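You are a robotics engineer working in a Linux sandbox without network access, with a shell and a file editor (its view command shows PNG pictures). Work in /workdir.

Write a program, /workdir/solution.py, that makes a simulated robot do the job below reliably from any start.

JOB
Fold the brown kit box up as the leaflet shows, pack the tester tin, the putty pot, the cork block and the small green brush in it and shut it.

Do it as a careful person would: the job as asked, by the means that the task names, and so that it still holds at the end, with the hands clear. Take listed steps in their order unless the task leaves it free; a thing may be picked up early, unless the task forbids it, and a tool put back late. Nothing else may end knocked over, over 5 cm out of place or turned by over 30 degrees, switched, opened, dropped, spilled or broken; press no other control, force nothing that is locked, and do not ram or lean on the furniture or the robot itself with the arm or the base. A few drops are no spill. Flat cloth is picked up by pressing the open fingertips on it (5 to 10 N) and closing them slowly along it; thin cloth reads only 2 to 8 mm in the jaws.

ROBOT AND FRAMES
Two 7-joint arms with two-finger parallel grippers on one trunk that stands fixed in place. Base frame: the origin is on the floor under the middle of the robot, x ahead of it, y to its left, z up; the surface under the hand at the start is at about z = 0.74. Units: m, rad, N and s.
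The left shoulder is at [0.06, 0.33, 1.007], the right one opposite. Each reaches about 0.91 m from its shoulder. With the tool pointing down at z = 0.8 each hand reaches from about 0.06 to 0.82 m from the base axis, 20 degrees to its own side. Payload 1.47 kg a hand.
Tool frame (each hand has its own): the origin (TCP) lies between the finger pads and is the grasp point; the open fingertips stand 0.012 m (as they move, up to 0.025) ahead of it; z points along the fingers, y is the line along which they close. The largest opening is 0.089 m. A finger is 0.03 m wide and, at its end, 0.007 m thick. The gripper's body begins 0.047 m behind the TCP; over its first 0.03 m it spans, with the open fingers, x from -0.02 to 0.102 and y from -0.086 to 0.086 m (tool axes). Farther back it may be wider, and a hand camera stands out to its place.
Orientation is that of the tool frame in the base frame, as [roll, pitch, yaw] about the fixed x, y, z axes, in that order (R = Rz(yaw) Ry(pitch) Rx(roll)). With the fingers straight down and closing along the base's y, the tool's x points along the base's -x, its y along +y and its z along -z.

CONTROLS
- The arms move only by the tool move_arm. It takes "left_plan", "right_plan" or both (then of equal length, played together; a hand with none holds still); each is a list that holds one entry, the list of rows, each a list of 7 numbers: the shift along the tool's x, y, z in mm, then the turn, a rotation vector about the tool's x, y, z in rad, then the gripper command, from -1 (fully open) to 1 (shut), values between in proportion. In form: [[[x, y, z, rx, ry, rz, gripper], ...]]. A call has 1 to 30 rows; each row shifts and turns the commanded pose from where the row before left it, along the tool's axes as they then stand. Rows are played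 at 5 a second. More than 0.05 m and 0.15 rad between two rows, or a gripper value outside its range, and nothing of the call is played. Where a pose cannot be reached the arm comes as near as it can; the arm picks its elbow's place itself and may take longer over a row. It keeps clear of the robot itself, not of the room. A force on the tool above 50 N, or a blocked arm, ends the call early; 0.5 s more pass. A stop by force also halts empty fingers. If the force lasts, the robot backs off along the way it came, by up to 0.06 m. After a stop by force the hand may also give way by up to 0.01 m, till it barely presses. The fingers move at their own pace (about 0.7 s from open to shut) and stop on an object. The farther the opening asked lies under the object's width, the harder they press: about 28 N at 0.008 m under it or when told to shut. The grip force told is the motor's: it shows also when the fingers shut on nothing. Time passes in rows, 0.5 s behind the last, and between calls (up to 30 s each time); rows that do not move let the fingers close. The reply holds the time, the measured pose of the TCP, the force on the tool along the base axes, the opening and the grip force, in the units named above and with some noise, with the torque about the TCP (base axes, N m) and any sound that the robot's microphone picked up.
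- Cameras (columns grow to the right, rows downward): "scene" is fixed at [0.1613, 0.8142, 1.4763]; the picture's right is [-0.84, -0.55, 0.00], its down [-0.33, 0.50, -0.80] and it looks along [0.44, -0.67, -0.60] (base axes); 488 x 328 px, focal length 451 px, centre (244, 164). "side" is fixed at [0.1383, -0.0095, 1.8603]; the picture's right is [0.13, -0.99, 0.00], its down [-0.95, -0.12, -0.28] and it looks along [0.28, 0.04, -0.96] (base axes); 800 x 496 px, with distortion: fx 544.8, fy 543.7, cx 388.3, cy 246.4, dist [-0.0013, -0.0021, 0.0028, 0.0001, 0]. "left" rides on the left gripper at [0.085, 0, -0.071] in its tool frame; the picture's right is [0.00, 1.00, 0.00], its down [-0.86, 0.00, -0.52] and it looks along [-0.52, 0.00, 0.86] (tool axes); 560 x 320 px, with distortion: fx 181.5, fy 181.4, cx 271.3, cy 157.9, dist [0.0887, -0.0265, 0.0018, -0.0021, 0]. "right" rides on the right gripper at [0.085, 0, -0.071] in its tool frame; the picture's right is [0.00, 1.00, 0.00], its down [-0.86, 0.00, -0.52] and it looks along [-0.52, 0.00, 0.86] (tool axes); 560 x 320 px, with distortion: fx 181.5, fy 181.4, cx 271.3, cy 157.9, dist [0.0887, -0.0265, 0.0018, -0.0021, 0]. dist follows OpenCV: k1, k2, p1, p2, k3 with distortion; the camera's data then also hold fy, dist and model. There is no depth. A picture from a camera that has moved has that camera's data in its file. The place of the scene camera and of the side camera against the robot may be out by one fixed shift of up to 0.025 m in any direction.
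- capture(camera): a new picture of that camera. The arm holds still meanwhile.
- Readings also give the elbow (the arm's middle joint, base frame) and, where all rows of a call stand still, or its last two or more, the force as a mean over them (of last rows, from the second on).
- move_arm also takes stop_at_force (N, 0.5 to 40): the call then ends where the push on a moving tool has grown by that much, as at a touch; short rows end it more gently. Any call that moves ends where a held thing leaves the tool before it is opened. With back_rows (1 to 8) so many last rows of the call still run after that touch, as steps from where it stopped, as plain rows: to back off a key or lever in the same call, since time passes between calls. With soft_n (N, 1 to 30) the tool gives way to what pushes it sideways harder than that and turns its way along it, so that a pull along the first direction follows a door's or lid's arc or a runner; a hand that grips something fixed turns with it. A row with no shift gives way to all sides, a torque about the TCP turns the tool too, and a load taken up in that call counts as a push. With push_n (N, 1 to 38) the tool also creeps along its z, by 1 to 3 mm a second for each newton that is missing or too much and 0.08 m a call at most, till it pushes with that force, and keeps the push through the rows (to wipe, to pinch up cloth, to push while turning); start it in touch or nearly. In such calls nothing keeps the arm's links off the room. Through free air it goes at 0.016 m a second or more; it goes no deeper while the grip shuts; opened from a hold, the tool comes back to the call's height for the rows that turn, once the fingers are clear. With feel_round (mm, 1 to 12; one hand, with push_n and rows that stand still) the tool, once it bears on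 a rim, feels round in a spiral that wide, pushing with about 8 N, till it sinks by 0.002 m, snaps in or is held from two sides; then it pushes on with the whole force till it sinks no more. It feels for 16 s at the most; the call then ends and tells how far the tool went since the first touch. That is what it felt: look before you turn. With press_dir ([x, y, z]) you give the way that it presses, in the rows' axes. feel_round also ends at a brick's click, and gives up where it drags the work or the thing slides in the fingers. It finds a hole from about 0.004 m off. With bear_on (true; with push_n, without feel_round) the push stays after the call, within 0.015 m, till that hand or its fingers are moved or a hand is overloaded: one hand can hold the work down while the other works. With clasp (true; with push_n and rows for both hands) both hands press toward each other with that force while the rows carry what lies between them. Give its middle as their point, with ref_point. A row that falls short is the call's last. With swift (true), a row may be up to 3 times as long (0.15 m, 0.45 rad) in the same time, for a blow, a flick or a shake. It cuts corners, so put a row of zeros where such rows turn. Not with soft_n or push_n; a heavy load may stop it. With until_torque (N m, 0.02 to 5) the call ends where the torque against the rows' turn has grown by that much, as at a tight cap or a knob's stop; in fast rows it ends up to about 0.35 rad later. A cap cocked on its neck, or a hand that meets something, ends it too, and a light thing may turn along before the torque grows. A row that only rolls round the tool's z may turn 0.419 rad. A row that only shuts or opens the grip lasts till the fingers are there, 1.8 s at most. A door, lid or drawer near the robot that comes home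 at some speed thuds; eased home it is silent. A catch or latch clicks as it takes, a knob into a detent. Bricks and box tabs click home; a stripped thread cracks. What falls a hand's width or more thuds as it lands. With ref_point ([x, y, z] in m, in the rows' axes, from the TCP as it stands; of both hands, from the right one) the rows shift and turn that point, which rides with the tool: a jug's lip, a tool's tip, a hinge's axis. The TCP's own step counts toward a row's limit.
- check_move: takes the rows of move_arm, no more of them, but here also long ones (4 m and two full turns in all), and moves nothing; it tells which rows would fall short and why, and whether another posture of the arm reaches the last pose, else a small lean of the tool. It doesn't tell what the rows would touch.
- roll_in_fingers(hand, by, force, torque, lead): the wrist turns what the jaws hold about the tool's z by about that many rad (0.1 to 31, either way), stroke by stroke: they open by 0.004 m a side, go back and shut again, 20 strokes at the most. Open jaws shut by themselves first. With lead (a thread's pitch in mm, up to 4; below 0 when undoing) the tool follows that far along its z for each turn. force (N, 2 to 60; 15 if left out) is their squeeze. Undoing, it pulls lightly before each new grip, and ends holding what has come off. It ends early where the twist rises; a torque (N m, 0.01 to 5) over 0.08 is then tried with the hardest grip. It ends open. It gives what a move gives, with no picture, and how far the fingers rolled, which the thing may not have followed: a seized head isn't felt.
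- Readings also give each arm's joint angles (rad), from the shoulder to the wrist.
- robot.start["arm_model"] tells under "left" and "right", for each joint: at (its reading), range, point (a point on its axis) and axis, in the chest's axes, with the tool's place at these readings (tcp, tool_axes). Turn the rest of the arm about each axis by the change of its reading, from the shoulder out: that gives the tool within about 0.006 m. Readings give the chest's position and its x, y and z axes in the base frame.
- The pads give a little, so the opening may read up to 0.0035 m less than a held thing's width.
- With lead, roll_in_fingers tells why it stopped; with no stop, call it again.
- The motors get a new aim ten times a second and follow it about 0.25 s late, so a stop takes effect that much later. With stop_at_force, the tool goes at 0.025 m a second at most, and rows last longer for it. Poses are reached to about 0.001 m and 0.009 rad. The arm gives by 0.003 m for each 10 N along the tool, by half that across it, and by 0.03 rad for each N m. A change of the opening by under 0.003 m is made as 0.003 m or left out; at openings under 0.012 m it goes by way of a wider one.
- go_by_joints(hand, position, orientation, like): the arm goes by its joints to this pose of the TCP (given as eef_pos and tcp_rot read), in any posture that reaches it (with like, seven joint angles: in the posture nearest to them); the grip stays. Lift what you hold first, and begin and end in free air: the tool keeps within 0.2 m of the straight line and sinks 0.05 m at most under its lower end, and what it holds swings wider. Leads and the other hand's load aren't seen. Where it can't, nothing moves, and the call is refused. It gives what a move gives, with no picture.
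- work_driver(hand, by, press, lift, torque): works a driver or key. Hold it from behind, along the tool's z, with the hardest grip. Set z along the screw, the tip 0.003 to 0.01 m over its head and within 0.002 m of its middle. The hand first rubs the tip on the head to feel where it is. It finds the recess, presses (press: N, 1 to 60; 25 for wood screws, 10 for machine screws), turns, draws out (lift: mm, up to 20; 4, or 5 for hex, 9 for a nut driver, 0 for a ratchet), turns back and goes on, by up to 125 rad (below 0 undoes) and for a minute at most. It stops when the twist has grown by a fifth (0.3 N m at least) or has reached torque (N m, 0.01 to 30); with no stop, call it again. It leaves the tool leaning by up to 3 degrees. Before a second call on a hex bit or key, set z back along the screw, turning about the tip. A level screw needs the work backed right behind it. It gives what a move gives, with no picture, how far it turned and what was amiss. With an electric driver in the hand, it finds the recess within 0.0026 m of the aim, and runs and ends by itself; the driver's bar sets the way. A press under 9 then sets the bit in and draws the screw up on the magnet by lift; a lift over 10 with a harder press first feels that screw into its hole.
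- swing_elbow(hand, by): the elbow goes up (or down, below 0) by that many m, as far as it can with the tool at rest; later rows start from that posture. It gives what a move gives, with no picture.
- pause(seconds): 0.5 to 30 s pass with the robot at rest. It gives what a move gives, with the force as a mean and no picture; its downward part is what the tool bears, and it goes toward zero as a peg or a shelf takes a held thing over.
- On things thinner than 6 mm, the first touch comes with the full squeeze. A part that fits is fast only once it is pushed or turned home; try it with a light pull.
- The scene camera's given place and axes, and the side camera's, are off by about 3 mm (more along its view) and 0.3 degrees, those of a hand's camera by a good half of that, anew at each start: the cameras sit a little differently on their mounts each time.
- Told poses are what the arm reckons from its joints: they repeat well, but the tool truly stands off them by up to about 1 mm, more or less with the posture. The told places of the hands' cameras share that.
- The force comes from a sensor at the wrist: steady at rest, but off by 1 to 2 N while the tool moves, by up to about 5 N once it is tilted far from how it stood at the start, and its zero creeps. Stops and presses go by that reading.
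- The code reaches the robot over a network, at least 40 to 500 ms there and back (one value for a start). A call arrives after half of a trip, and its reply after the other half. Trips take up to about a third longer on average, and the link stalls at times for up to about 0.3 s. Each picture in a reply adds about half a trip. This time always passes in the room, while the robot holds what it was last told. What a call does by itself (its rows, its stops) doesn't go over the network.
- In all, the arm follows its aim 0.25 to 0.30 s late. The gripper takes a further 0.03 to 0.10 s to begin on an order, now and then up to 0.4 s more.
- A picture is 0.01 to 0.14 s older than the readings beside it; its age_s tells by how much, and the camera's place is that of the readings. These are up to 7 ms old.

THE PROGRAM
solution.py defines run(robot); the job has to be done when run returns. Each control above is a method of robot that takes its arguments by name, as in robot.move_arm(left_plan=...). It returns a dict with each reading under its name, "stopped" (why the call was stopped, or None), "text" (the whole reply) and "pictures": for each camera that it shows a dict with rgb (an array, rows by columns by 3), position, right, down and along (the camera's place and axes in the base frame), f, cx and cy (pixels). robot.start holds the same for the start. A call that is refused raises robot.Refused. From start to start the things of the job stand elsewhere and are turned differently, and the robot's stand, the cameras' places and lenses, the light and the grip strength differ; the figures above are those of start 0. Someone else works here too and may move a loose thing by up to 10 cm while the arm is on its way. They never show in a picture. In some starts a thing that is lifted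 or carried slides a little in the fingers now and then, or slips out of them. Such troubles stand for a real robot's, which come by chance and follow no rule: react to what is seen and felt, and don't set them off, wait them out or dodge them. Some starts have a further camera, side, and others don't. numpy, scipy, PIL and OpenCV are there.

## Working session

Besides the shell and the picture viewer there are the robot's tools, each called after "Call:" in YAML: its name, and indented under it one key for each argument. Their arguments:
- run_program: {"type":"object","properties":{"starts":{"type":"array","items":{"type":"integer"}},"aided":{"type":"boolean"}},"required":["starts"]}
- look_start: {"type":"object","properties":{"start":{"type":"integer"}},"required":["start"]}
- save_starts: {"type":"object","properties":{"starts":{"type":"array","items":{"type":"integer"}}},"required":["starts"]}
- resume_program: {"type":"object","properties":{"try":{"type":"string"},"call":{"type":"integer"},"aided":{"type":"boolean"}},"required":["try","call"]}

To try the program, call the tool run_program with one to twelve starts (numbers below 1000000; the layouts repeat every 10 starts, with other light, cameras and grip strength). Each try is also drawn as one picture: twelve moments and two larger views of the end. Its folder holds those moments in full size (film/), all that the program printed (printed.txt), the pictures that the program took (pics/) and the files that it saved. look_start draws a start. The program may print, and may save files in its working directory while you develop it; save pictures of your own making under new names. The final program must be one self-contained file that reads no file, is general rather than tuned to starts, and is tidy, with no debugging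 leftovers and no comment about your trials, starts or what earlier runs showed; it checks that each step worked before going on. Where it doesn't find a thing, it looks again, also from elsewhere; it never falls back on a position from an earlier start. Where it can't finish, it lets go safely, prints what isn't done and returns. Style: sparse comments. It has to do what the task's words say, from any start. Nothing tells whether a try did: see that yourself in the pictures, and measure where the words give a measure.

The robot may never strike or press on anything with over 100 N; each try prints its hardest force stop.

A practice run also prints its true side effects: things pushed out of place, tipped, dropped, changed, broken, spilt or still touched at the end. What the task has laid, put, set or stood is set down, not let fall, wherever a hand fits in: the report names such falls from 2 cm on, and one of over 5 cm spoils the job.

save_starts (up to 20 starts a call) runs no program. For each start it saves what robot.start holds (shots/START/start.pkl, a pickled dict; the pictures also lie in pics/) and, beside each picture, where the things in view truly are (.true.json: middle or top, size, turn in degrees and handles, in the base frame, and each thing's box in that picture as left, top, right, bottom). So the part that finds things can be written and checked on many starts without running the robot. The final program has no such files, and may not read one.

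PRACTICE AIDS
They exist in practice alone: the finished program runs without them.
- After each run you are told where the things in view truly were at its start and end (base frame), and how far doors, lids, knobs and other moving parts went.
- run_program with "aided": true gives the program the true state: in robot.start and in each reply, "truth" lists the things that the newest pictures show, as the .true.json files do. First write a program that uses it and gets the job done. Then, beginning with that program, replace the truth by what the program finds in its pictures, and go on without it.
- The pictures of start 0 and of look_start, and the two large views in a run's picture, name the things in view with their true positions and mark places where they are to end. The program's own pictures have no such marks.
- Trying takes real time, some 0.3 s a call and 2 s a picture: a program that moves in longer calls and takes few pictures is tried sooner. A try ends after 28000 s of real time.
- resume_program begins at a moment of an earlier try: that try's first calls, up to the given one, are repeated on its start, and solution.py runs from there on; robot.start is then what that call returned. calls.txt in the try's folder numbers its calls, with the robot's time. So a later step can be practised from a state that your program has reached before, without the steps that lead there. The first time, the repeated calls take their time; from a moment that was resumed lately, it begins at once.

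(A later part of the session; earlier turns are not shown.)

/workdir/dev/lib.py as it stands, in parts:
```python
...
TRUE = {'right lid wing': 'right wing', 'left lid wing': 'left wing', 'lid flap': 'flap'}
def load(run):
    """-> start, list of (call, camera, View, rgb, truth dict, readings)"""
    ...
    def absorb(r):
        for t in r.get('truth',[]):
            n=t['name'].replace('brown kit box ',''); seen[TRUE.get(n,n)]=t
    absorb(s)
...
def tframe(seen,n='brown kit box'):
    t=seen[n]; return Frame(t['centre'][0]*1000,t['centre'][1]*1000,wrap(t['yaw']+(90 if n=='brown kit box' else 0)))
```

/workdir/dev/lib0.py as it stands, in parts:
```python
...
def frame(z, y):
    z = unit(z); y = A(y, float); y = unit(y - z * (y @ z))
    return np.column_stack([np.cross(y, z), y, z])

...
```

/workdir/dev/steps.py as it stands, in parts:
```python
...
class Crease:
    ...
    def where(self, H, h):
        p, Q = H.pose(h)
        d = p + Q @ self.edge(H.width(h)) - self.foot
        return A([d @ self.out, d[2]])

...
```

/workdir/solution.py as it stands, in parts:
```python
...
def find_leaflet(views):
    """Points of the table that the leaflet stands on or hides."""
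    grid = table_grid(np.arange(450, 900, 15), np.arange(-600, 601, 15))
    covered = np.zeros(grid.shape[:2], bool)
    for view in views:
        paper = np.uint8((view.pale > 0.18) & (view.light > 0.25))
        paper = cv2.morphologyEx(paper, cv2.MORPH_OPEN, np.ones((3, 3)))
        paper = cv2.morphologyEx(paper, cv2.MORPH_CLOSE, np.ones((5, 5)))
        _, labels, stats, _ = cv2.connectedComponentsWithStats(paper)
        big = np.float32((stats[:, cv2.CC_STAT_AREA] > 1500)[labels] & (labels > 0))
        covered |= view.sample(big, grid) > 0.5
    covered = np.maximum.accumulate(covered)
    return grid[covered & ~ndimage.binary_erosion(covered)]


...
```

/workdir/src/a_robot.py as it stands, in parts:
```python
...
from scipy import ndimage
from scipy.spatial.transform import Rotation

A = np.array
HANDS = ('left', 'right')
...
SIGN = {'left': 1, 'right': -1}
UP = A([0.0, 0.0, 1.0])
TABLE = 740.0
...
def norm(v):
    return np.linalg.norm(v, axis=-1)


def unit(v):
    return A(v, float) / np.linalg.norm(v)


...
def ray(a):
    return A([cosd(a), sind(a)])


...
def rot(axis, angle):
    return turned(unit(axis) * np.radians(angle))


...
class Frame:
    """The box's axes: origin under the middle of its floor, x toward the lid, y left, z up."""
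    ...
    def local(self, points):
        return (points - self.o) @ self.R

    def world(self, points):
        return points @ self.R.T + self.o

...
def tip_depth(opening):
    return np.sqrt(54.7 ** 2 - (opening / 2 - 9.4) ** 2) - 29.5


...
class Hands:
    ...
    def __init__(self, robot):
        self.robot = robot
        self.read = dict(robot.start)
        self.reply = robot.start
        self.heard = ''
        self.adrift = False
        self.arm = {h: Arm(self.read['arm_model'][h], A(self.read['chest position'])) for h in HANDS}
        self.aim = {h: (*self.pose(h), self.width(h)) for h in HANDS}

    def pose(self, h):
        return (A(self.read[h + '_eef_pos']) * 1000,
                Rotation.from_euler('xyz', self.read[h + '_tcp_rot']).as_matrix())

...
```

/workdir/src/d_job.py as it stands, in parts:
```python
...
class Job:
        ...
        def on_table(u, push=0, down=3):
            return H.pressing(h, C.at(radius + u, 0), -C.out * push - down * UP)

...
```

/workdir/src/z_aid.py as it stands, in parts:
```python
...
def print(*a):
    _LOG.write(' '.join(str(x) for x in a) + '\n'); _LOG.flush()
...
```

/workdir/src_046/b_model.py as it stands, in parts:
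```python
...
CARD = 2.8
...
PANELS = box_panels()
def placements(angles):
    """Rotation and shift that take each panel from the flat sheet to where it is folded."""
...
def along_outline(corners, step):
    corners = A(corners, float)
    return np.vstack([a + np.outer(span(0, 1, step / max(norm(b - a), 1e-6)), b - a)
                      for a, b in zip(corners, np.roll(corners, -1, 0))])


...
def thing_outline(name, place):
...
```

View /workdir/tmp/m.png

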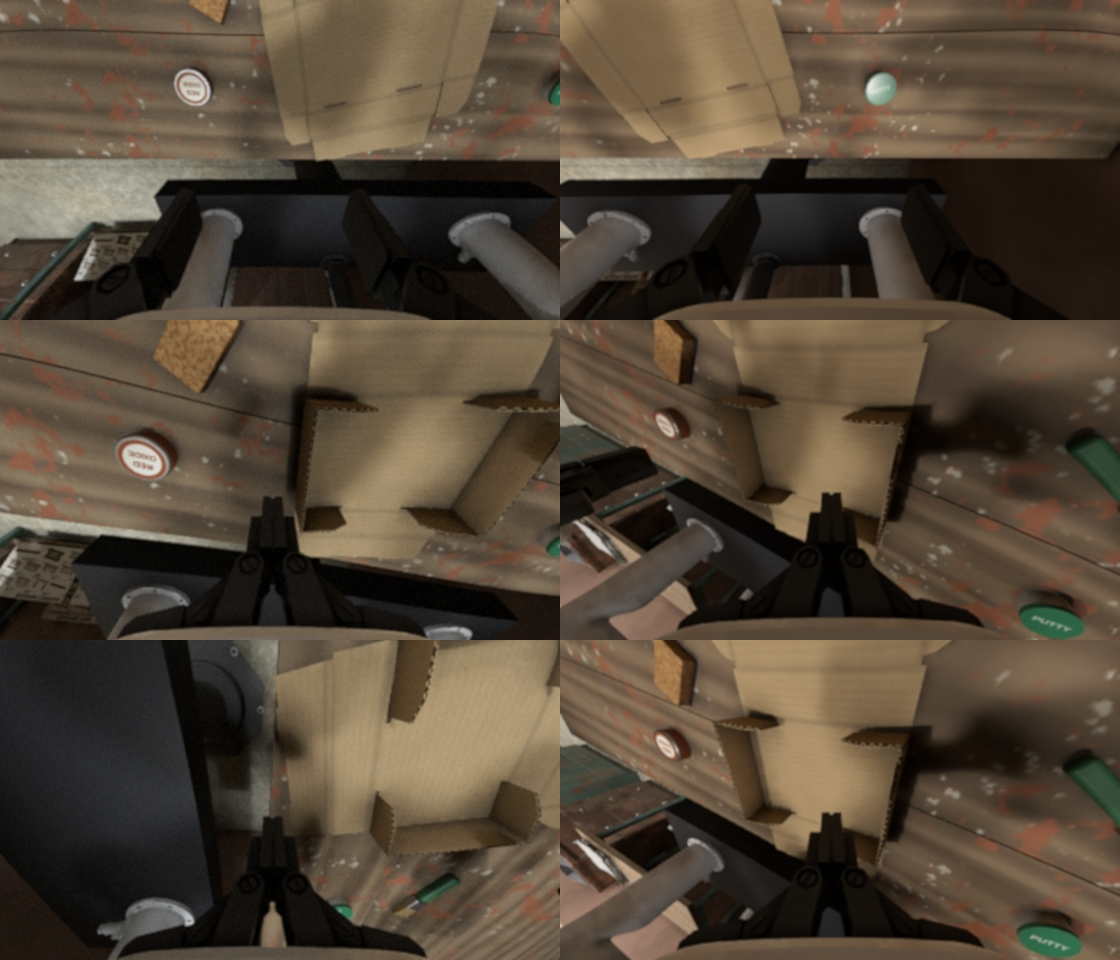

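```bash
cd /workdir && ls runs | tr '\n' ' ' | cut -c300-2000; cat > dev/v1.py <<'EOF'
exec(open('/workdir/dev/lib.py').read())
rows=[]
for run,idx in (('046_start0',(4,21,58)),('046_start1',(9,27,45)),('046_start6',(14,33,62)),('047_start8',(3,37,65))):
    s,V,L=load(run)
    a=[];b=[]
    for i in idx:
        v=V[min(i,len(V)-1)]
        a.append(cv2.resize(cv2.cvtColor(v[3],cv2.COLOR_RGB2BGR),(420,240),interpolation=cv2.INTER_AREA))
        b.append(cv2.resize(cv2.applyColorMap(np.uint8(np.clip((v[2].yellow+0.15)/0.6,0,1)*255),cv2.COLORMAP_JET),(420,240),interpolation=cv2.INTER_AREA))
    rows+=[np.hstack(a),np.hstack(b)]
cv2.imwrite('/workdir/tmp/m.png',np.vstack(rows[:4]));cv2.imwrite('/workdir/tmp/m2.png',np.vstack(rows[4:]))
EOF
python3 dev/v1.py
```

```text
9_start0 030_start0 031_start0 032_start0 033_start0 034_start0 035_start0 036_start0 037_start0 038_start0 039_start0 040_start0 041_start0 042_start20 042_start21 042_start22 042_start23 042_start24 042_start25 042_start26 042_start27 042_start28 042_start29 043_start0 043_start2 043_start4 043_start6 044_start0 044_start2 044_start4 044_start6 045_start0 045_start2 045_start4 045_start6 046_start0 046_start1 046_start6 046_start9 047_start3 047_start5 047_start7 047_start8 
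```

View /workdir/tmp/m.png

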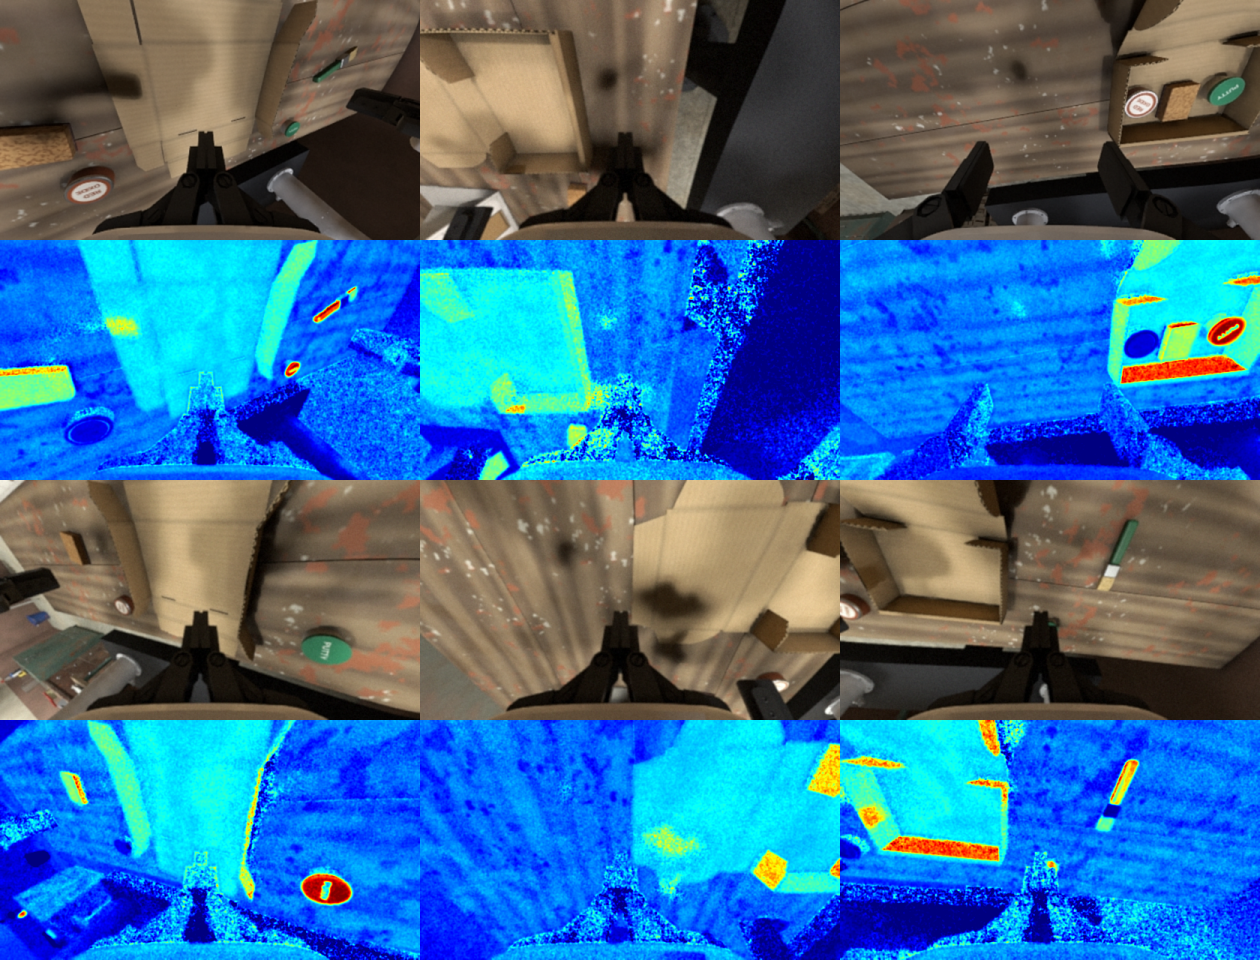

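View /workdir/tmp/m2.png

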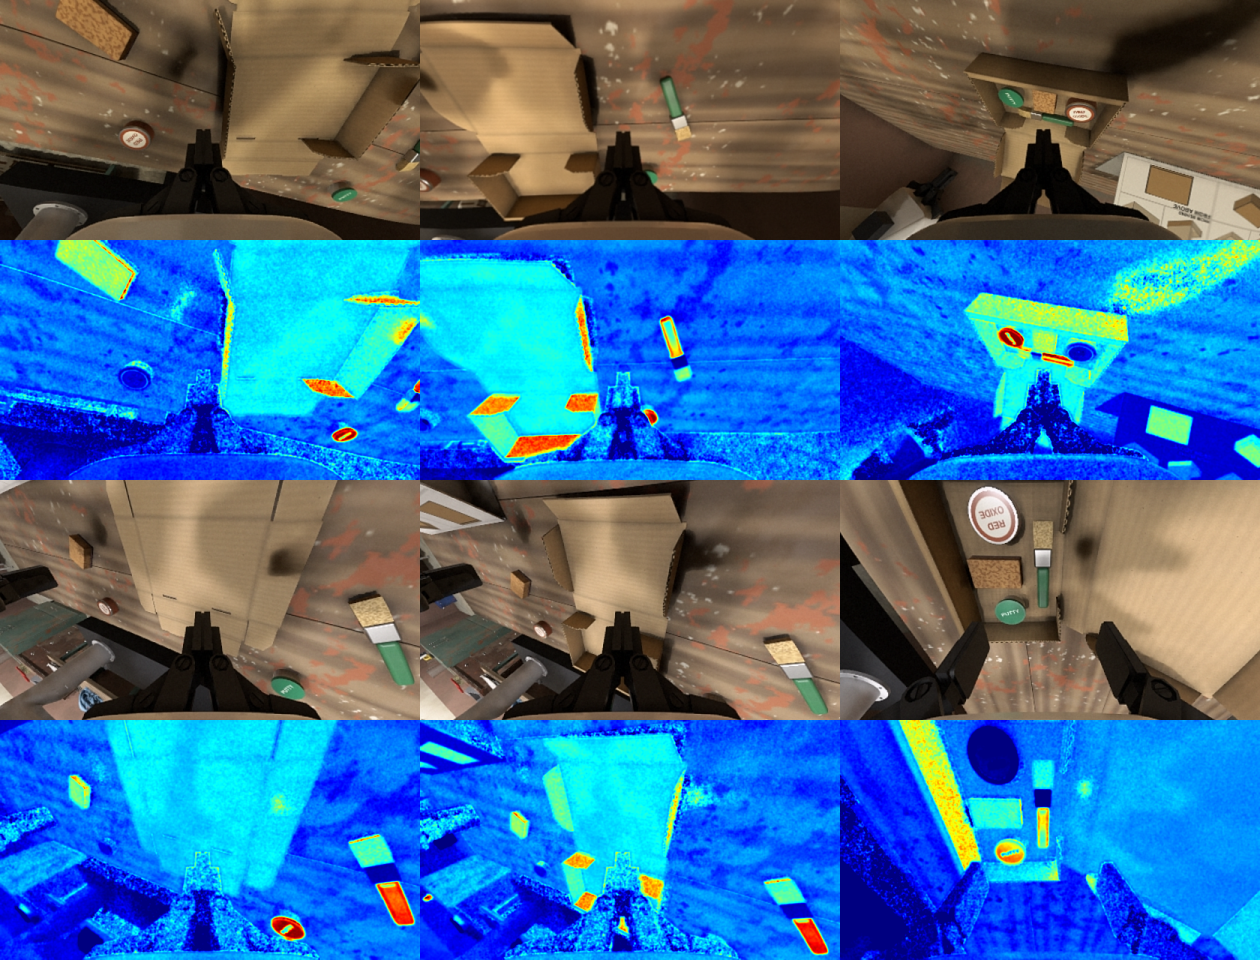

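```bash
cd /workdir && cat > src/c_see.py <<'EOF'


# Seeing

LIGHT, YELLOW, GREEN, PALE = range(4)


class View:
    """A hand camera's picture as colour maps that tell the things from the table. The hands are blanked out."""

    def __init__(self, picture, hand, hands):
        self.origin = A(picture['position']) * 1000
        self.axes = A([picture['right'], picture['down'], picture['along']])
        self.focal = A([picture['f'], picture.get('fy', picture['f'])])
        self.centre = A([picture['cx'], picture['cy']])
        self.dist = A(picture.get('dist', np.zeros(5)), float)
        rgb = cv2.GaussianBlur(np.float32(picture['rgb']), (0, 0), 0.8)
        hidden = self.hidden(rgb.shape[:2], hand, hands)
        r, g, b = np.moveaxis(np.log(rgb + 0.12 * np.percentile(rgb[..., 1], 65)), -1, 0)
        self.maps = np.dstack([g, g - b - 0.4 * (r - g), g - r, b - r]).astype(np.float32)
        self.maps[hidden] = np.nan
        self.maps -= np.nanmedian(self.sample(table_grid(np.arange(330, 800, 12), np.arange(-450, 451, 12))), (0, 1))

    def hidden(self, shape, hand, hands):
        mask = np.zeros(shape, np.uint8)
        mask[int(self.centre[1] + 0.75 * self.focal[1]):] = 1
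        for h, (p, R, w) in hands.items():
            d = tip_depth(w)
            blocks = [(-16, 16, s * w / 2, s * (w / 2 + out), z0, z1) for s in (1, -1)
                      for out, z0, z1 in ((9, d - 24, d), (21, d - 42, d - 24))]
            blocks.append((-18, 18, -w / 4 - 42, w / 4 + 42, -50, d - 42 - w / 5))
            if h != hand:
                blocks += [(-20, 20, -86, 86, -77, -47), (20, 104, -30, 30, -110, -47), (-55, 55, -55, 55, -330, -77)]
            for block in blocks:
                corners = grid_points(*(np.linspace(*block[i:i + 2], 4) for i in (0, 2, 4))) @ R.T + p
                uv = self.pixels(corners)
                uv = uv[norm(uv - self.centre) < 1000]
                if len(uv) > 2:
                    cv2.fillConvexPoly(mask, cv2.convexHull(np.int32(uv)), 1)
        return cv2.dilate(mask, np.ones((5, 5))) > 0

    def pixels(self, points):
        q = (points - self.origin) @ self.axes.T
        depth = np.maximum(q[..., 2], 1e-3)
        x, y = q[..., 0] / depth, q[..., 1] / depth
        k1, k2, p1, p2, k3 = self.dist
        r2 = x * x + y * y
        near = np.minimum(r2, 3.2)
        k = 1 + near * (k1 + near * (k2 + near * k3))
        uv = np.stack([x * k + 2 * p1 * x * y + p2 * (r2 + 2 * x * x), y * k + 2 * p2 * x * y + p1 * (r2 + 2 * y * y)], -1)
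        return np.where(r2[..., None] < 25, uv * self.focal + self.centre, -1e4)

    def sample(self, points, image=None):
        """The maps' values where the points show; nan where they don't."""
        image = self.maps if image is None else image
        uv = np.float32(self.pixels(points)).reshape(-1, points.shape[-2], 2)
        values = cv2.remap(image, uv, None, cv2.INTER_LINEAR, borderValue=[np.nan] * 4)
        return values.reshape(points.shape[:-1] + image.shape[2:])


def grid_points(*ranges):
    return np.stack(np.meshgrid(*ranges, indexing='ij'), -1).reshape(-1, len(ranges))


def table_grid(xs, ys):
    return grid_points(xs, ys, [TABLE]).reshape(len(xs), len(ys), 3)


def posed(poses, points):
    """The points as they lie for each pose (x, y, yaw) on the table."""
    c, s = ray(poses[:, 2:])
    x, y, z = points.T
    return np.stack([poses[:, :1] + c * x - s * y, poses[:, 1:2] + s * x + c * y, TABLE + z + 0 * c], -1)


def around(pose, shift, turn, steps):
    """Poses on a grid round this one."""
    return pose + grid_points(*(np.linspace(-r, r, 2 * n + 1) for r, n in zip((shift, shift, turn), steps)))


def best_poses(score, poses, count=1, apart=25):
    scores = np.concatenate([score(poses[i:i + 2000]) for i in range(0, len(poses), 2000)])
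    found = []
    for _ in range(count):
        found.append(poses[np.argmax(scores)])
        scores[norm((poses - found[-1]) * [1, 1, 3]) < apart] = -np.inf
    return found


def soft(x):
    return x / np.sqrt(1 + x * x)


def dot(a, b):
    return np.einsum('...i,...i', a, b)


def sheet_edges(step=6):
    """Points along the flat sheet's rims and creases: panel, the panel across the crease (or -1), point, way out."""
    names, rows = list(PANELS), []
    for i, (name, (parent, _, _, outline)) in enumerate(PANELS.items()):
        corners = A(outline, float)
        sense = np.sign(cv2.contourArea(np.float32(corners), True))
        for a, b in zip(corners, np.roll(corners, -1, 0)):
            n = max(1, round(norm(b - a) / step))
            for p in a + np.outer((np.arange(n) + 0.5) / n, b - a):
                joined = [k for k in names if (k == parent or PANELS[k][0] == name)
                          and cv2.pointPolygonTest(np.float32(PANELS[k][3]), tuple(p), True) > -0.3]
                if joined in ([], [parent]):
                    rows.append((i, names.index(parent) if joined else -1, (*p, CARD / 2),
                                 (*(sense * unit(b - a)[::-1] * [1, -1]), 0)))
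    return [A(column) for column in zip(*rows)]


def panel_bounds():
    """Each panel's outline as half-planes a x + b y <= c."""
    bounds = np.zeros((len(PANELS), 8, 3))
    for rows, (*_, outline) in zip(bounds, PANELS.values()):
        lines = ConvexHull(outline).equations
        rows[:len(lines)] = lines
    return bounds


SHEET_EDGES, PANEL_BOUNDS = sheet_edges(), panel_bounds()


class BoxEdges:
    """The edges of the folded box that a view shows, each as a pair of points on its two sides."""

    def __init__(self, view, frame, angles):
        self.view = view
        eye = frame.local(view.origin)
        R, t = (A(part) for part in zip(*placements(angles).values()))
        panel, parent, flat, way = SHEET_EDGES
        point = np.einsum('nij,nj->ni', R[panel], flat) + t[panel]
        out = np.einsum('nij,nj->ni', R[panel], way)
        face, other = R[panel, :, 2], R[parent, :, 2]
        sight = point - eye
        across = np.cross(np.cross(face, out), sight)
        across *= (np.sign(dot(across, out)) / np.maximum(norm(across), 1e-9))[:, None]

        # A rim shows its outermost corner, a crease its inner corner from within and else its outer one.
        crease = parent >= 0
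        within = (dot(face, sight) < 0) & (dot(other, sight) < 0)
        corner = np.where(within, 1, -1)[:, None] * (face + other) / np.maximum(1 + dot(face, other), 0.6)[:, None]
        point = point + CARD / 2 * np.where(crease[:, None], corner, np.sign(dot(across, face))[:, None] * face)
        pixel = norm(sight) / view.focal[0]

        first, gap = self.first_hit(eye, point + across * (1 + 2 * pixel)[:, None], R, t)
        covered = self.first_hit(eye, point - across, R, t)[1] < -6
        self.on_table = np.isinf(gap)
        alike = np.where(self.on_table, 0, abs(dot(R[first, :, 2], face)))
        weight = np.clip(3.5 * (1 - alike), 0, 1) * np.minimum(1, 1.3 / pixel)
        keep = ~covered & (gap > -6 - 4 * pixel) & (weight > 0.1) & ~(crease & (dot(face, other) > 0.95))
        self.point, self.across = point[keep], (across * pixel[:, None])[keep]
        self.weight, self.on_table = weight[keep], self.on_table[keep]

    @staticmethod
    def first_hit(eye, points, R, t):
        """The first panel on the line of sight to each point, and how far behind the point it is met."""
        start = np.einsum('kji,kj->ki', R, eye - t)[:, None]
        way = (points - eye) @ R
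        k = (CARD / 2 - start[..., 2]) / np.where(way[..., 2] == 0, 1e-9, way[..., 2])
        hit = start + k[..., None] * way
        hit[..., 2] = 1
        inside = (hit @ PANEL_BOUNDS.transpose(0, 2, 1)).max(-1) <= 0.5
        k = np.where(inside & (k > 0), k, np.inf)
        return k.argmin(0), (k.min(0) - 1) * norm(points - eye)

    def responses(self, poses, reach, every=1):
        """Above zero where an edge shows as it should; reach is in pixels to each side."""
        point, across = self.point[::every], reach * self.across[::every]
        step = self.view.sample(posed(poses, point - across)) - self.view.sample(posed(poses, point + across))
        light, yellow = step[..., LIGHT] / 0.25, step[..., YELLOW] / 0.055
        against_table = 0.7 * np.maximum(soft(yellow), -0.3) + 0.3 * soft(abs(light))
        against_card = soft(np.hypot(light, 0.5 * yellow))
        return (np.where(self.on_table[::every], against_table, against_card) - 0.33) * self.weight[::every]


def box_score(edges, reach, every=1):
    return lambda poses: sum(np.nansum(e.responses(poses, reach, every), 1) for e in edges if len(e.point))


class BoxFit:
    """Fits the box's place and fold angles to the views."""

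    def __init__(self, views, pose, angles):
        self.views, self.pose, self.angles = views, pose, dict(angles)

    def edges(self, angles=None):
        return [BoxEdges(view, Frame(*self.pose), {**self.angles, **(angles or {})}) for view in self.views]

    def score(self, angles=None, reach=1.6):
        return box_score(self.edges(angles), reach)(self.pose[None])[0]

    def support(self):
        """How well the edges in sight show, and how many they are."""
        pairs = [(e.responses(self.pose[None], 1.6)[0], e.weight) for e in self.edges() if len(e.point)]
        seen = sum(weight[np.isfinite(r)].sum() for r, weight in pairs)
        return sum(np.nansum(r) for r, _ in pairs) / max(seen, 1), seen

    def refine(self, stages=((8, 2.4, 4), (3, 0.9, 2.2), (1.2, 0.36, 1.6))):
        for shift, turn, reach in stages:
            self.pose = best_poses(box_score(self.edges(), reach), around(self.pose, shift, turn, (3, 3, 3)))[0]
        return self

    def search(self, poses):
        """The best fit near the present pose or any of these."""
        rough = best_poses(box_score(self.edges(), 7, every=3), poses, 3)
        return max((BoxFit(self.views, pose, self.angles).refine() for pose in [self.pose, *rough]), key=BoxFit.score)

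    def fit_angle(self, name, low=0, high=135):
        for angles, reach in ((np.arange(low, high + 1, 5), 2.4), (None, 1.6)):
            angles = np.clip(self.angles[name] + np.arange(-3, 4), low, high) if angles is None else angles
            self.angles[name] = float(max(angles, key=lambda a: self.score({name: a}, reach)))


def find_leaflet(views):
    """Points of the table that the leaflet stands on or hides."""
    grid = table_grid(np.arange(450, 900, 15), np.arange(-600, 601, 15))
    covered = np.zeros(grid.shape[:2], bool)
    for view in views:
        paper = np.uint8((view.maps[..., PALE] > 0.18) & (view.maps[..., LIGHT] > 0.25))
        paper = cv2.morphologyEx(paper, cv2.MORPH_OPEN, np.ones((3, 3)))
        paper = cv2.morphologyEx(paper, cv2.MORPH_CLOSE, np.ones((5, 5)))
        _, labels, stats, _ = cv2.connectedComponentsWithStats(paper)
        big = np.float32((stats[:, cv2.CC_STAT_AREA] > 1500)[labels] & (labels > 0))
        covered |= view.sample(grid, big) > 0.5
    covered = np.maximum.accumulate(covered)
    return grid[covered & ~ndimage.binary_erosion(covered)]
EOF
sed -i 's/^from scipy.spatial.transform import Rotation/from scipy.spatial import ConvexHull\nfrom scipy.spatial.transform import Rotation/' src/a_robot.py
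cat >> dev/lib.py <<'EOF'
def tangles(seen,base=None):
    a=dict(base or dict.fromkeys(PANELS,0.0))
    for n in PANELS:
        if n in seen and 'now' in seen[n]: a[n]=seen[n]['now']
    return a
def looks(run):
    s,V,L=load(run); by={c:(v,rgb) for c,_,v,rgb,_ in V}
    return [dict(call=c,panels=p,thing=t,prior=b,truth=tr,views=[by[c-1][0],by[c][0]],rgb=[by[c-1][1],by[c][1]]) for c,p,t,b,tr in L]
def draw(rgb,view,fit=None,k=1.0,things=None):
    im=(255*(cv2.cvtColor(rgb,cv2.COLOR_RGB2BGR)/255.)**0.7).astype(np.uint8)
    im[np.isnan(view.maps[...,0])]=im[np.isnan(view.maps[...,0])]//2+A([70,0,0],np.uint8)
    im=cv2.resize(im,None,fx=k,fy=k,interpolation=cv2.INTER_CUBIC)
    if fit is not None:
        e=BoxEdges(view,Frame(*fit.pose),fit.angles)
        if len(e.point):
            r=e.responses(fit.pose[None],1.6)[0]
            for uv,x,t in zip(view.pixels(Frame(*fit.pose).world(e.point)),r,e.on_table):
                if np.isfinite(x): cv2.circle(im,tuple(int(round(c)) for c in (uv+.5)*k-.5),1,(0,0,255) if x<0 else (0,255,0) if t else (255,255,0),-1)
    for n,F in (things or {}).items():
        for uv in view.pixels(thing_outline(n,F)):
            if abs(uv).max()<2000: cv2.circle(im,tuple(int(round(c)) for c in (uv+.5)*k-.5),1,(255,0,255),-1)
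    return im
def sheet(ims,cols=2,name='m'):
    while len(ims)%cols: ims.append(ims[0]*0)
    cv2.imwrite('/workdir/tmp/%s.png'%name,np.vstack([np.hstack(ims[i:i+cols]) for i in range(0,len(ims),cols)]))
EOF
cat > dev/v2.py <<'EOF'
exec(open('/workdir/dev/lib.py').read())
import time
L=looks(sys.argv[1]); ims=[]
for i in map(int,sys.argv[2:]):
    l=L[i]; t=time.time()
    f=BoxFit(l['views'],tframe(l['truth']).pose,tangles(l['truth'],l['prior'][1]))
    print(l['call'],l['panels'],f.support(),f.pose); p0=f.pose
    ims+=[draw(r,v,f,1.2) for r,v in zip(l['rgb'],l['views'])]
    f.refine(); print('   ',f.pose-p0,f.support(),time.time()-t)
sheet(ims)
EOF
python3 dev/v2.py 046_start1 1 9 17
```

```text
16 ['right side'] (np.float64(0.26640495973658523), np.float64(243.89582134585766)) [465. -47.  -8.]
    [0.5 3.1 0.1] (np.float64(0.4158965708259045), np.float64(242.47174614902184)) 0.21477222442626953
82 ['front wall', 'wall top', 'inner wall'] (np.float64(0.3100939460442183), np.float64(459.2597672326057)) [465. -47.  -8.]
    [1.5 0.6 0.3] (np.float64(0.3510157873492785), np.float64(456.65687884860324)) 0.2708315849304199
127 ['left wing'] (np.float64(0.24630128327392792), np.float64(448.39618363146747)) [387. -97.  -4.]
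    [4.8 0.3 0.5] (np.float64(0.37973514536360287), np.float64(457.5622916753652)) 0.3699173927307129
```

View /workdir/tmp/m.png

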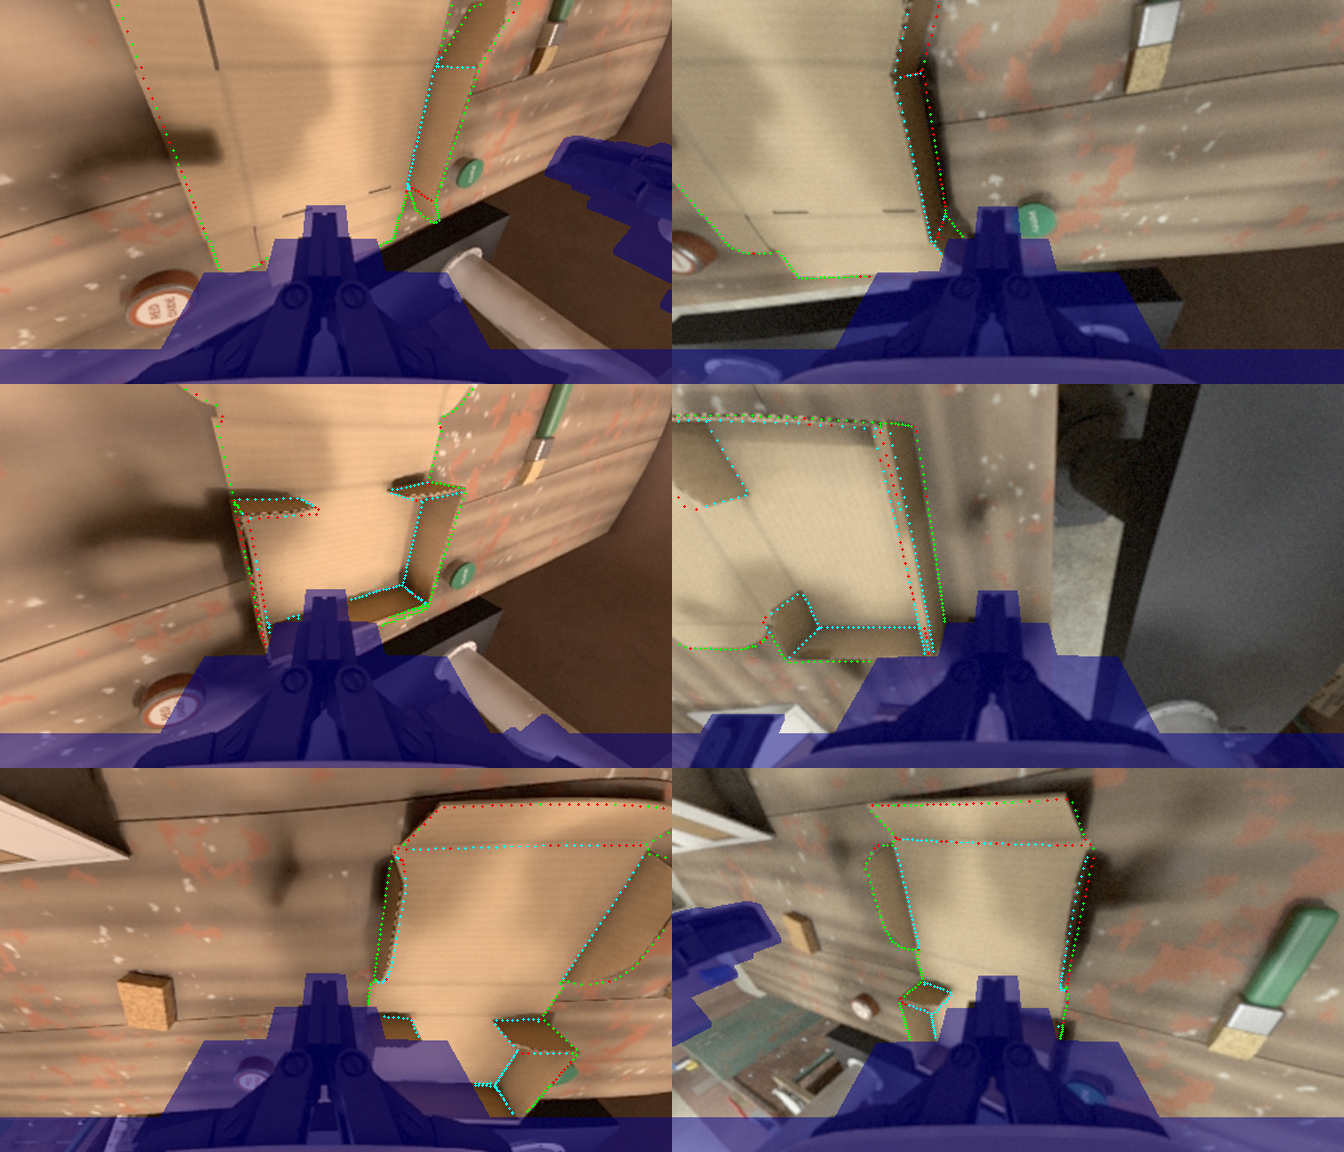

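```bash
cd /workdir && python3 - <<'EOF'
def sub(path, old, new):
    s = open(path).read()
    assert s.count(old) == 1, (path, old, s.count(old))
    open(path, 'w').write(s.replace(old, new))
sub('src/c_see.py',"""            blocks = [(-16, 16, s * w / 2, s * (w / 2 + out), z0, z1) for s in (1, -1)
                      for out, z0, z1 in ((9, d - 24, d), (21, d - 42, d - 24))]
            blocks.append((-18, 18, -w / 4 - 42, w / 4 + 42, -50, d - 42 - w / 5))
""","""            blocks = [(-15, 15, s * w / 2, s * (w / 2 + out), z0, z1) for s in (1, -1)
                      for out, z0, z1 in ((8, d - 26, d), (13, d - 38, d - 26), (21, d - 58, d - 38))]
            blocks.append((-15, 15, -48, 48, -55, -37))
""")
EOF
cat >> dev/lib.py <<'EOF'
def fresh(run):
    s,it=pickle.load(open('/workdir/runs/%s/tape.pkl'%run,'rb'))[:2]
    return [{TRUE.get(t['name'].replace('brown kit box ',''),t['name'].replace('brown kit box ','')):t for t in r.get('truth',[])} for _,_,r in it]
CEN={n:A([*(A(p[3]).min(0)+A(p[3]).max(0))/2,1.4]) for n,p in PANELS.items()}
def exact(fr,l):
    """pose from the panel centres seen in the two pictures"""
    T={**fr[l['call']-2],**fr[l['call']-1]}
    ang=tangles(l['truth'],l['prior'][1]); P=placements(ang); a=[];b=[]
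    for n,t in T.items():
        k='floor' if n=='brown kit box' else n
        if k in PANELS: a.append((P[k][0]@CEN[k]+P[k][1])[:2]); b.append(A(t['centre'][:2])*1000)
    if len(a)<3: return None,ang,T
    a,b=A(a),A(b); ac,bc=a-a.mean(0),b-b.mean(0)
    yaw=np.degrees(np.arctan2((ac[:,0]*bc[:,1]-ac[:,1]*bc[:,0]).sum(),(ac*bc).sum()))
    o=b.mean(0)-rot(UP,yaw)[:2,:2]@a.mean(0)
    return A([*o,yaw]),ang,T
EOF
cat > dev/v3.py <<'EOF'
exec(open('/workdir/dev/lib.py').read())
import time
res={}
for run in sys.argv[1:]:
    L=looks(run); fr=fresh(run); out=[]
    for i,l in enumerate(L):
        p,ang,T=exact(fr,l)
        if p is None: continue
        P=placements(ang); F=Frame(*p)
        for n,t in T.items():
            k='floor' if n=='brown kit box' else n
            if k in PANELS: res.setdefault((k,round(ang[k]/45)),[]).append(F.local(A(t['centre'])*1000)-(P[k][0]@CEN[k]+P[k][1]))
        f=BoxFit(l['views'],p,ang).refine(); d=F.local(Frame(*f.pose).o)
        out.append('%d%s:%.1f,%.1f,%.1f|%.2f'%(i,(l['thing'] or (l['panels'] or [''])[0]).replace('right ','r').replace('left ','l')[:4],d[0],d[1],f.pose[2]-p[2],f.support()[0]))
    print(run,' '.join(out))
if len(sys.argv)>2:
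  for k,v in sorted(res.items()):
    if abs(np.median(v,0)).max()>0.7: print(k,len(v),np.median(v,0))
EOF
python3 dev/v3.py 046_start1 047_start8
```

```text
046_start1 0rsid:-0.1,3.1,0.1|0.31 1rsid:-0.0,2.7,0.3|0.41 2lsid:-0.2,2.0,0.2|0.40 3lsid:0.6,1.7,0.1|0.43 4lsid:1.7,1.9,0.0|0.43 5lsid:2.4,2.0,0.1|0.43 6rsid:2.9,2.5,0.0|0.44 7rsid:3.9,3.3,0.0|0.45 8fron:1.4,1.2,0.7|0.35 9fron:1.4,0.8,0.3|0.35 10:-0.8,2.6,0.9|0.36 11:-1.3,1.6,0.5|0.36 12flap:1.1,1.8,0.0|0.32 13flap:2.9,1.9,-0.2|0.31 14rwin:3.3,1.4,0.3|0.33 15rwin:3.4,2.2,0.0|0.37 16lwin:2.9,1.6,0.3|0.37 17lwin:3.4,1.4,0.3|0.39 18:-2.2,2.1,-0.2|0.40 19:-0.5,2.1,0.3|0.40 20back:-0.7,1.2,0.4|0.35 21back:-0.4,0.6,0.3|0.35 22test:3.2,1.7,-0.0|0.47 23test:1.0,-0.2,-0.1|0.42 24putt:1.3,2.1,-0.1|0.48 25putt:-1.1,3.7,0.1|0.36 26cork:3.8,1.2,-0.1|0.47 27cork:1.9,2.0,0.0|0.46 28smal:4.7,0.9,0.1|0.49 29smal:0.4,2.3,0.1|0.40 30back:0.6,-1.1,0.1|0.34 31back:1.6,1.9,0.4|0.36
047_start8 0lsid:2.8,0.4,-0.4|0.31 1lsid:2.4,0.8,0.1|0.40 2rsid:1.6,1.4,0.5|0.37 3rsid:1.6,1.2,0.4|0.41 4rsid:1.9,1.0,0.4|0.40 5rsid:2.7,1.2,0.3|0.43 6lsid:2.3,0.8,0.1|0.42 7lsid:3.7,0.3,-0.2|0.43 8fron:1.1,0.6,-0.3|0.35 9fron:0.9,1.4,0.1|0.37 10:2.2,-0.5,-0.1|0.36 11:1.1,-2.4,0.2|0.35 12flap:0.6,-0.4,-0.4|0.30 13flap:1.0,0.0,-0.3|0.32 14rwin:2.4,-0.3,0.2|0.34 15rwin:2.5,0.5,0.2|0.37 16lwin:3.0,1.2,-0.0|0.36 17lwin:2.8,0.8,-0.0|0.39 18:-0.4,1.1,0.2|0.39 19:1.0,1.1,0.2|0.38 20back:0.1,1.0,0.1|0.35 21back:-0.6,1.0,-0.1|0.34 22test:4.4,1.4,-0.5|0.45 23test:0.5,-0.3,-0.2|0.38 24putt:4.1,0.5,1.0|0.49 25putt:2.8,1.5,0.5|0.49 26putt:3.9,0.8,1.1|0.49 27putt:-0.7,2.3,0.1|0.39 28cork:5.1,1.1,0.3|0.46 29cork:3.8,1.1,0.2|0.45 30smal:3.8,0.6,1.2|0.48 31smal:-0.8,1.6,-0.3|0.44 32back:1.4,0.4,0.1|0.35 33back:0.7,0.2,0.8|0.38
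('left back ear', -1) 2 [ 0.1  0.3 -1. ]
('left front ear', -1) 2 [-0.1  0.1 -1. ]
('left wing', 0) 18 [ 2.3 -1.9  0.6]
('left wing', 2) 20 [2.9 0.1 0. ]
('right back ear', -1) 8 [ 0.   0.2 -0.8]
('right back ear', 0) 4 [0.2 1.  0.1]
('right back ear', 2) 42 [-0.5  0.2 -1. ]
('right front ear', -1) 8 [ 0.  -0.  -0.8]
('right front ear', 0) 4 [0.1 0.8 0.1]
('right front ear', 2) 40 [-0.2  0.  -0.9]
('right side', 0) 4 [-0.3 -0.8  0.1]
('right wing', 0) 13 [2.4 1.9 0.6]
('right wing', 2) 29 [ 2.9 -0.1 -1.7]
```

```bash
cd /workdir && python3 - <<'EOF'
s=open('src/c_see.py').read()
s=s.replace("        self.point, self.across = point[keep]","        self.keep = keep\n        self.point, self.across = point[keep]")
open('src/c_see.py','w').write(s)
s=open('dev/lib.py').read()
s=s.replace("def exact(","for h in HANDS: CEN[h+' wing']=CEN[h+' wing']+[2.7,-SIGN[h]*1.8,0]\ndef exact(")
open('dev/lib.py','w').write(s)
EOF
cat > dev/v4.py <<'EOF'
exec(open('/workdir/dev/lib.py').read())
runs='045_start0 045_start2 045_start4 045_start6 046_start0 046_start1 046_start6 046_start9 047_start3 047_start5 047_start7 047_start8'.split()
names=list(PANELS); panel,parent,flat,way=SHEET_EDGES
def key(i):
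    n=names[panel[i]]; s=-1 if 'right' in n or (flat[i][1]<0 and 'left' not in n) else 1
    return (n.replace('left ','').replace('right ',''),'crease' if parent[i]>=0 else '',round(way[i][0],1)+0,round(way[i][1]*s,1)+0)
KEYS=[key(i) for i in range(len(panel))]
rows=[]; offs=np.arange(-5,5.01,0.5)
for run in runs:
    L=looks(run); fr=fresh(run)
    for l in L:
        p,ang,T=exact(fr,l)
        if p is None: continue
        F=Frame(*p); P=placements(ang)
        for c,v in enumerate(l['views']):
            e=BoxEdges(v,F,ang)
            if not len(e.point): continue
            idx=np.nonzero(e.keep)[0]; pt=e.point.copy(); prof=[]
            for o in offs:
                e.point=pt+o*e.across; prof.append(e.responses(p[None],1.3)[0])
            prof=A(prof); e.point=pt
            uv=v.pixels(F.world(pt)); nv=v.pixels(F.world(pt+e.across))-uv
            sg=(v.sample(F.world(pt-3*e.across)[None])-v.sample(F.world(pt+3*e.across)[None]))[0,:,0]
            groups={}
            for j,i in enumerate(idx):
                if np.isfinite(prof[:,j]).all(): groups.setdefault((panel[i],KEYS[i],flat[i][1]>0,bool(e.on_table[j])),[]).append(j)
            for (pi,k,_,tb),js in groups.items():
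                if len(js)<4: continue
                m=prof[:,js].sum(1)/e.weight[js].sum(); b=m.argmax()
                if m[b]<0.3 or b<2 or b>len(offs)-3: continue
                w=np.maximum(0,m-(m[b]-0.12)); o=(w*offs).sum()/w.sum()
                px=norm(e.across[js]).mean(); out=A([P[names[pi]][0]@way[idx[j]] for j in js])
                gain=(dot(out,e.across[js])/norm(e.across[js])).mean()/px
                n=nv[js].mean(0); 
                rows.append((run,c,k,tb,o,gain,n/norm(n)**2,np.nanmean(np.tanh(sg[js]/0.6)),len(js),uv[js].mean(0)-v.centre,(F.R@e.across[js].mean(0))@v.axes.T/px**2))
pickle.dump(rows,open('/workdir/tmp/cal.pkl','wb')); print(len(rows))
EOF
time python3 dev/v4.py; cat > dev/v5.py <<'EOF'
import pickle,numpy as np
np.set_printoptions(precision=2,suppress=True,linewidth=190)
rows=[r for r in pickle.load(open('/workdir/tmp/cal.pkl','rb')) if np.isfinite(r[7])]
keys=sorted({r[2] for r in rows}); cams=sorted({(r[0].split('start')[1],r[1]) for r in rows})
X=np.zeros((len(rows),len(keys)+9+3*len(cams))); y=np.array([r[4] for r in rows]); K=len(keys)
for i,r in enumerate(rows):
    X[i,keys.index(r[2])]=r[5]; X[i,K:K+2]=r[6]; X[i,K+2]=r[7]; X[i,K+3]=r[3]; X[i,K+4]=r[6]@r[9]/200; X[i,K+5]=1-r[3]; X[i,K+6:K+9]=r[10]
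    c=cams.index((r[0].split('start')[1],r[1])); X[i,K+9+3*c:K+12+3*c]=r[10]
w=np.ones(len(y))
reg=np.r_[np.full(K,0.5),np.full(9,0.01),np.full(3*len(cams),0.5)]
for _ in range(8):
    b=np.linalg.solve((X.T*w)@X+np.diag(reg),(X.T*w)@y); e=y-X@b; w=1/(1+(e/0.7)**2)
print('rms before',np.median(abs(y))*1.48,'after',np.median(abs(e))*1.48)
print('du dv',b[K:K+2],'light bias',b[K+2],'table',b[K+3],'radial/200',b[K+4],'card',b[K+5],'cam shift',b[K+6:K+9])
print('cams sd',b[K+9:].reshape(-1,3).std(0))
for k,v,n in zip(keys,b,(X[:,:K]!=0).sum(0)):
    if n>15: print(k,n,round(v,1))
EOF
python3 dev/v5.py
```

```text
12516
rms before 1.982619881712186 after 0.7066956456402154
du dv [-0.36 -0.69] light bias 0.7605812828143399 table -0.42044756945986955 radial/200 0.2088311968758968 card -0.24097213105132922 cam shift [-0.6  -1.41  0.55]
cams sd [1.09 1.06 2.3 ]
('back ear', '', np.float64(0.0), np.float64(-1.0)) 936 2.8
('back ear', '', np.float64(0.0), np.float64(1.0)) 780 -2.4
('back ear', '', np.float64(1.0), np.float64(0.0)) 835 2.1
('back ear', 'crease', np.float64(-1.0), np.float64(0.0)) 656 1.0
('back wall', '', np.float64(0.0), np.float64(1.0)) 491 -0.0
('back wall', 'crease', np.float64(-1.0), np.float64(0.0)) 246 1.9
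('flap', '', np.float64(0.2), np.float64(1.0)) 160 0.5
('flap', '', np.float64(1.0), np.float64(0.0)) 259 1.1
('flap', 'crease', np.float64(-1.0), np.float64(0.0)) 99 1.6
('front ear', '', np.float64(-1.0), np.float64(0.0)) 271 2.4
('front ear', '', np.float64(0.0), np.float64(-1.0)) 477 3.2
('front ear', '', np.float64(0.0), np.float64(1.0)) 635 -1.1
('front ear', 'crease', np.float64(1.0), np.float64(0.0)) 489 3.1
('front wall', '', np.float64(0.0), np.float64(1.0)) 273 1.4
('front wall', 'crease', np.float64(1.0), np.float64(0.0)) 112 -0.5
('inner wall', '', np.float64(-1.0), np.float64(0.0)) 682 1.9
('inner wall', '', np.float64(-0.1), np.float64(1.0)) 383 3.0
('inner wall', 'crease', np.float64(1.0), np.float64(0.0)) 541 1.7
('lid', 'crease', np.float64(-1.0), np.float64(0.0)) 41 -0.2
('side', '', np.float64(0.0), np.float64(1.0)) 889 -0.0
('side', 'crease', np.float64(0.0), np.float64(-1.0)) 1056 1.8
('wall top', 'crease', np.float64(1.0), np.float64(0.0)) 362 -0.2
('wing', '', np.float64(-0.9), np.float64(0.4)) 330 2.1
('wing', '', np.float64(-0.7), np.float64(0.8)) 402 -1.2
('wing', '', np.float64(-0.3), np.float64(1.0)) 290 -1.4
('wing', '', np.float64(0.0), np.float64(1.0)) 243 -0.3
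('wing', '', np.float64(0.8), np.float64(0.7)) 131 -3.4
('wing', '', np.float64(1.0), np.float64(0.0)) 74 -3.2
('wing', 'crease', np.float64(0.0), np.float64(-1.0)) 373 0.9
real	0m20.457s
user	0m19.331s
sys	0m1.189s
```

```bash
cd /workdir && sed -i "s/self.centre = A(\[picture\['cx'\], picture\['cy'\]\])/self.centre = A([picture['cx'], picture['cy']]) - 0.5/" src/c_see.py && cat > dev/v6.py <<'EOF'
exec(open('/workdir/dev/lib.py').read())
runs='045_start0 045_start2 045_start4 045_start6 046_start0 046_start1 046_start6 046_start9 047_start3 047_start5 047_start7 047_start8'.split()
k=2.6; xs=np.arange(-195,325,1/k); ys=np.arange(40,170,1/k)
acc=np.zeros((2,len(ys),len(xs))); W=np.zeros((len(ys),len(xs)))+1e-9
for run in runs:
    L=looks(run); fr=fresh(run)
    for l in L:
        p,ang,T=exact(fr,l)
        if p is None: continue
        for h,s in SIGN.items():
            X,Y=np.meshgrid(xs,ys); ok=np.ones(X.shape,bool)
            if abs(ang[h+' side'])>2: ok&=X>150
            if abs(ang[h+' wing'])>2: continue
            if ang['flap']>2: ok&=X<262
            if ang['front wall']>2: ok&=X>100
            for v,rgb in zip(l['views'],l['rgb']):
                P=Frame(*p).world(np.stack([X,s*Y,X*0+2.8],-1))
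                m=v.sample(P); d=P-v.origin; w=(200/norm(d))**4*(abs(d[...,2])/norm(d))**3*ok*np.isfinite(m[...,0])
                g=v.sample(P,np.float32(rgb[...,1])); g=g/np.nanmedian(g[(Y<100)&(abs(X-50)<150)]) if np.isfinite(g[(Y<100)&(abs(X-50)<150)]).any() else g*np.nan
                w=w*np.isfinite(g)
                acc[0]+=w*np.nan_to_num(g); acc[1]+=w*np.nan_to_num(m[...,1]); W+=w
ims=[]
for a,(lo,hi) in zip(acc/W,((0.4,1.25),(-0.03,0.12))):
    im=cv2.cvtColor(np.uint8(np.clip((a-lo)/(hi-lo),0,1)*255),cv2.COLOR_GRAY2BGR)
    for n,q in PANELS.items():
        for x,y in along_outline(q[3],4):
            cv2.circle(im,(int(round((x+195)*k)),int(round((y-40)*k))),0,(0,0,255),2)
    ims.append(im[::-1].copy())
sheet(ims,1)
EOF
python3 dev/v6.py 2>&1 | tail -3
```

```text
(no output)
```

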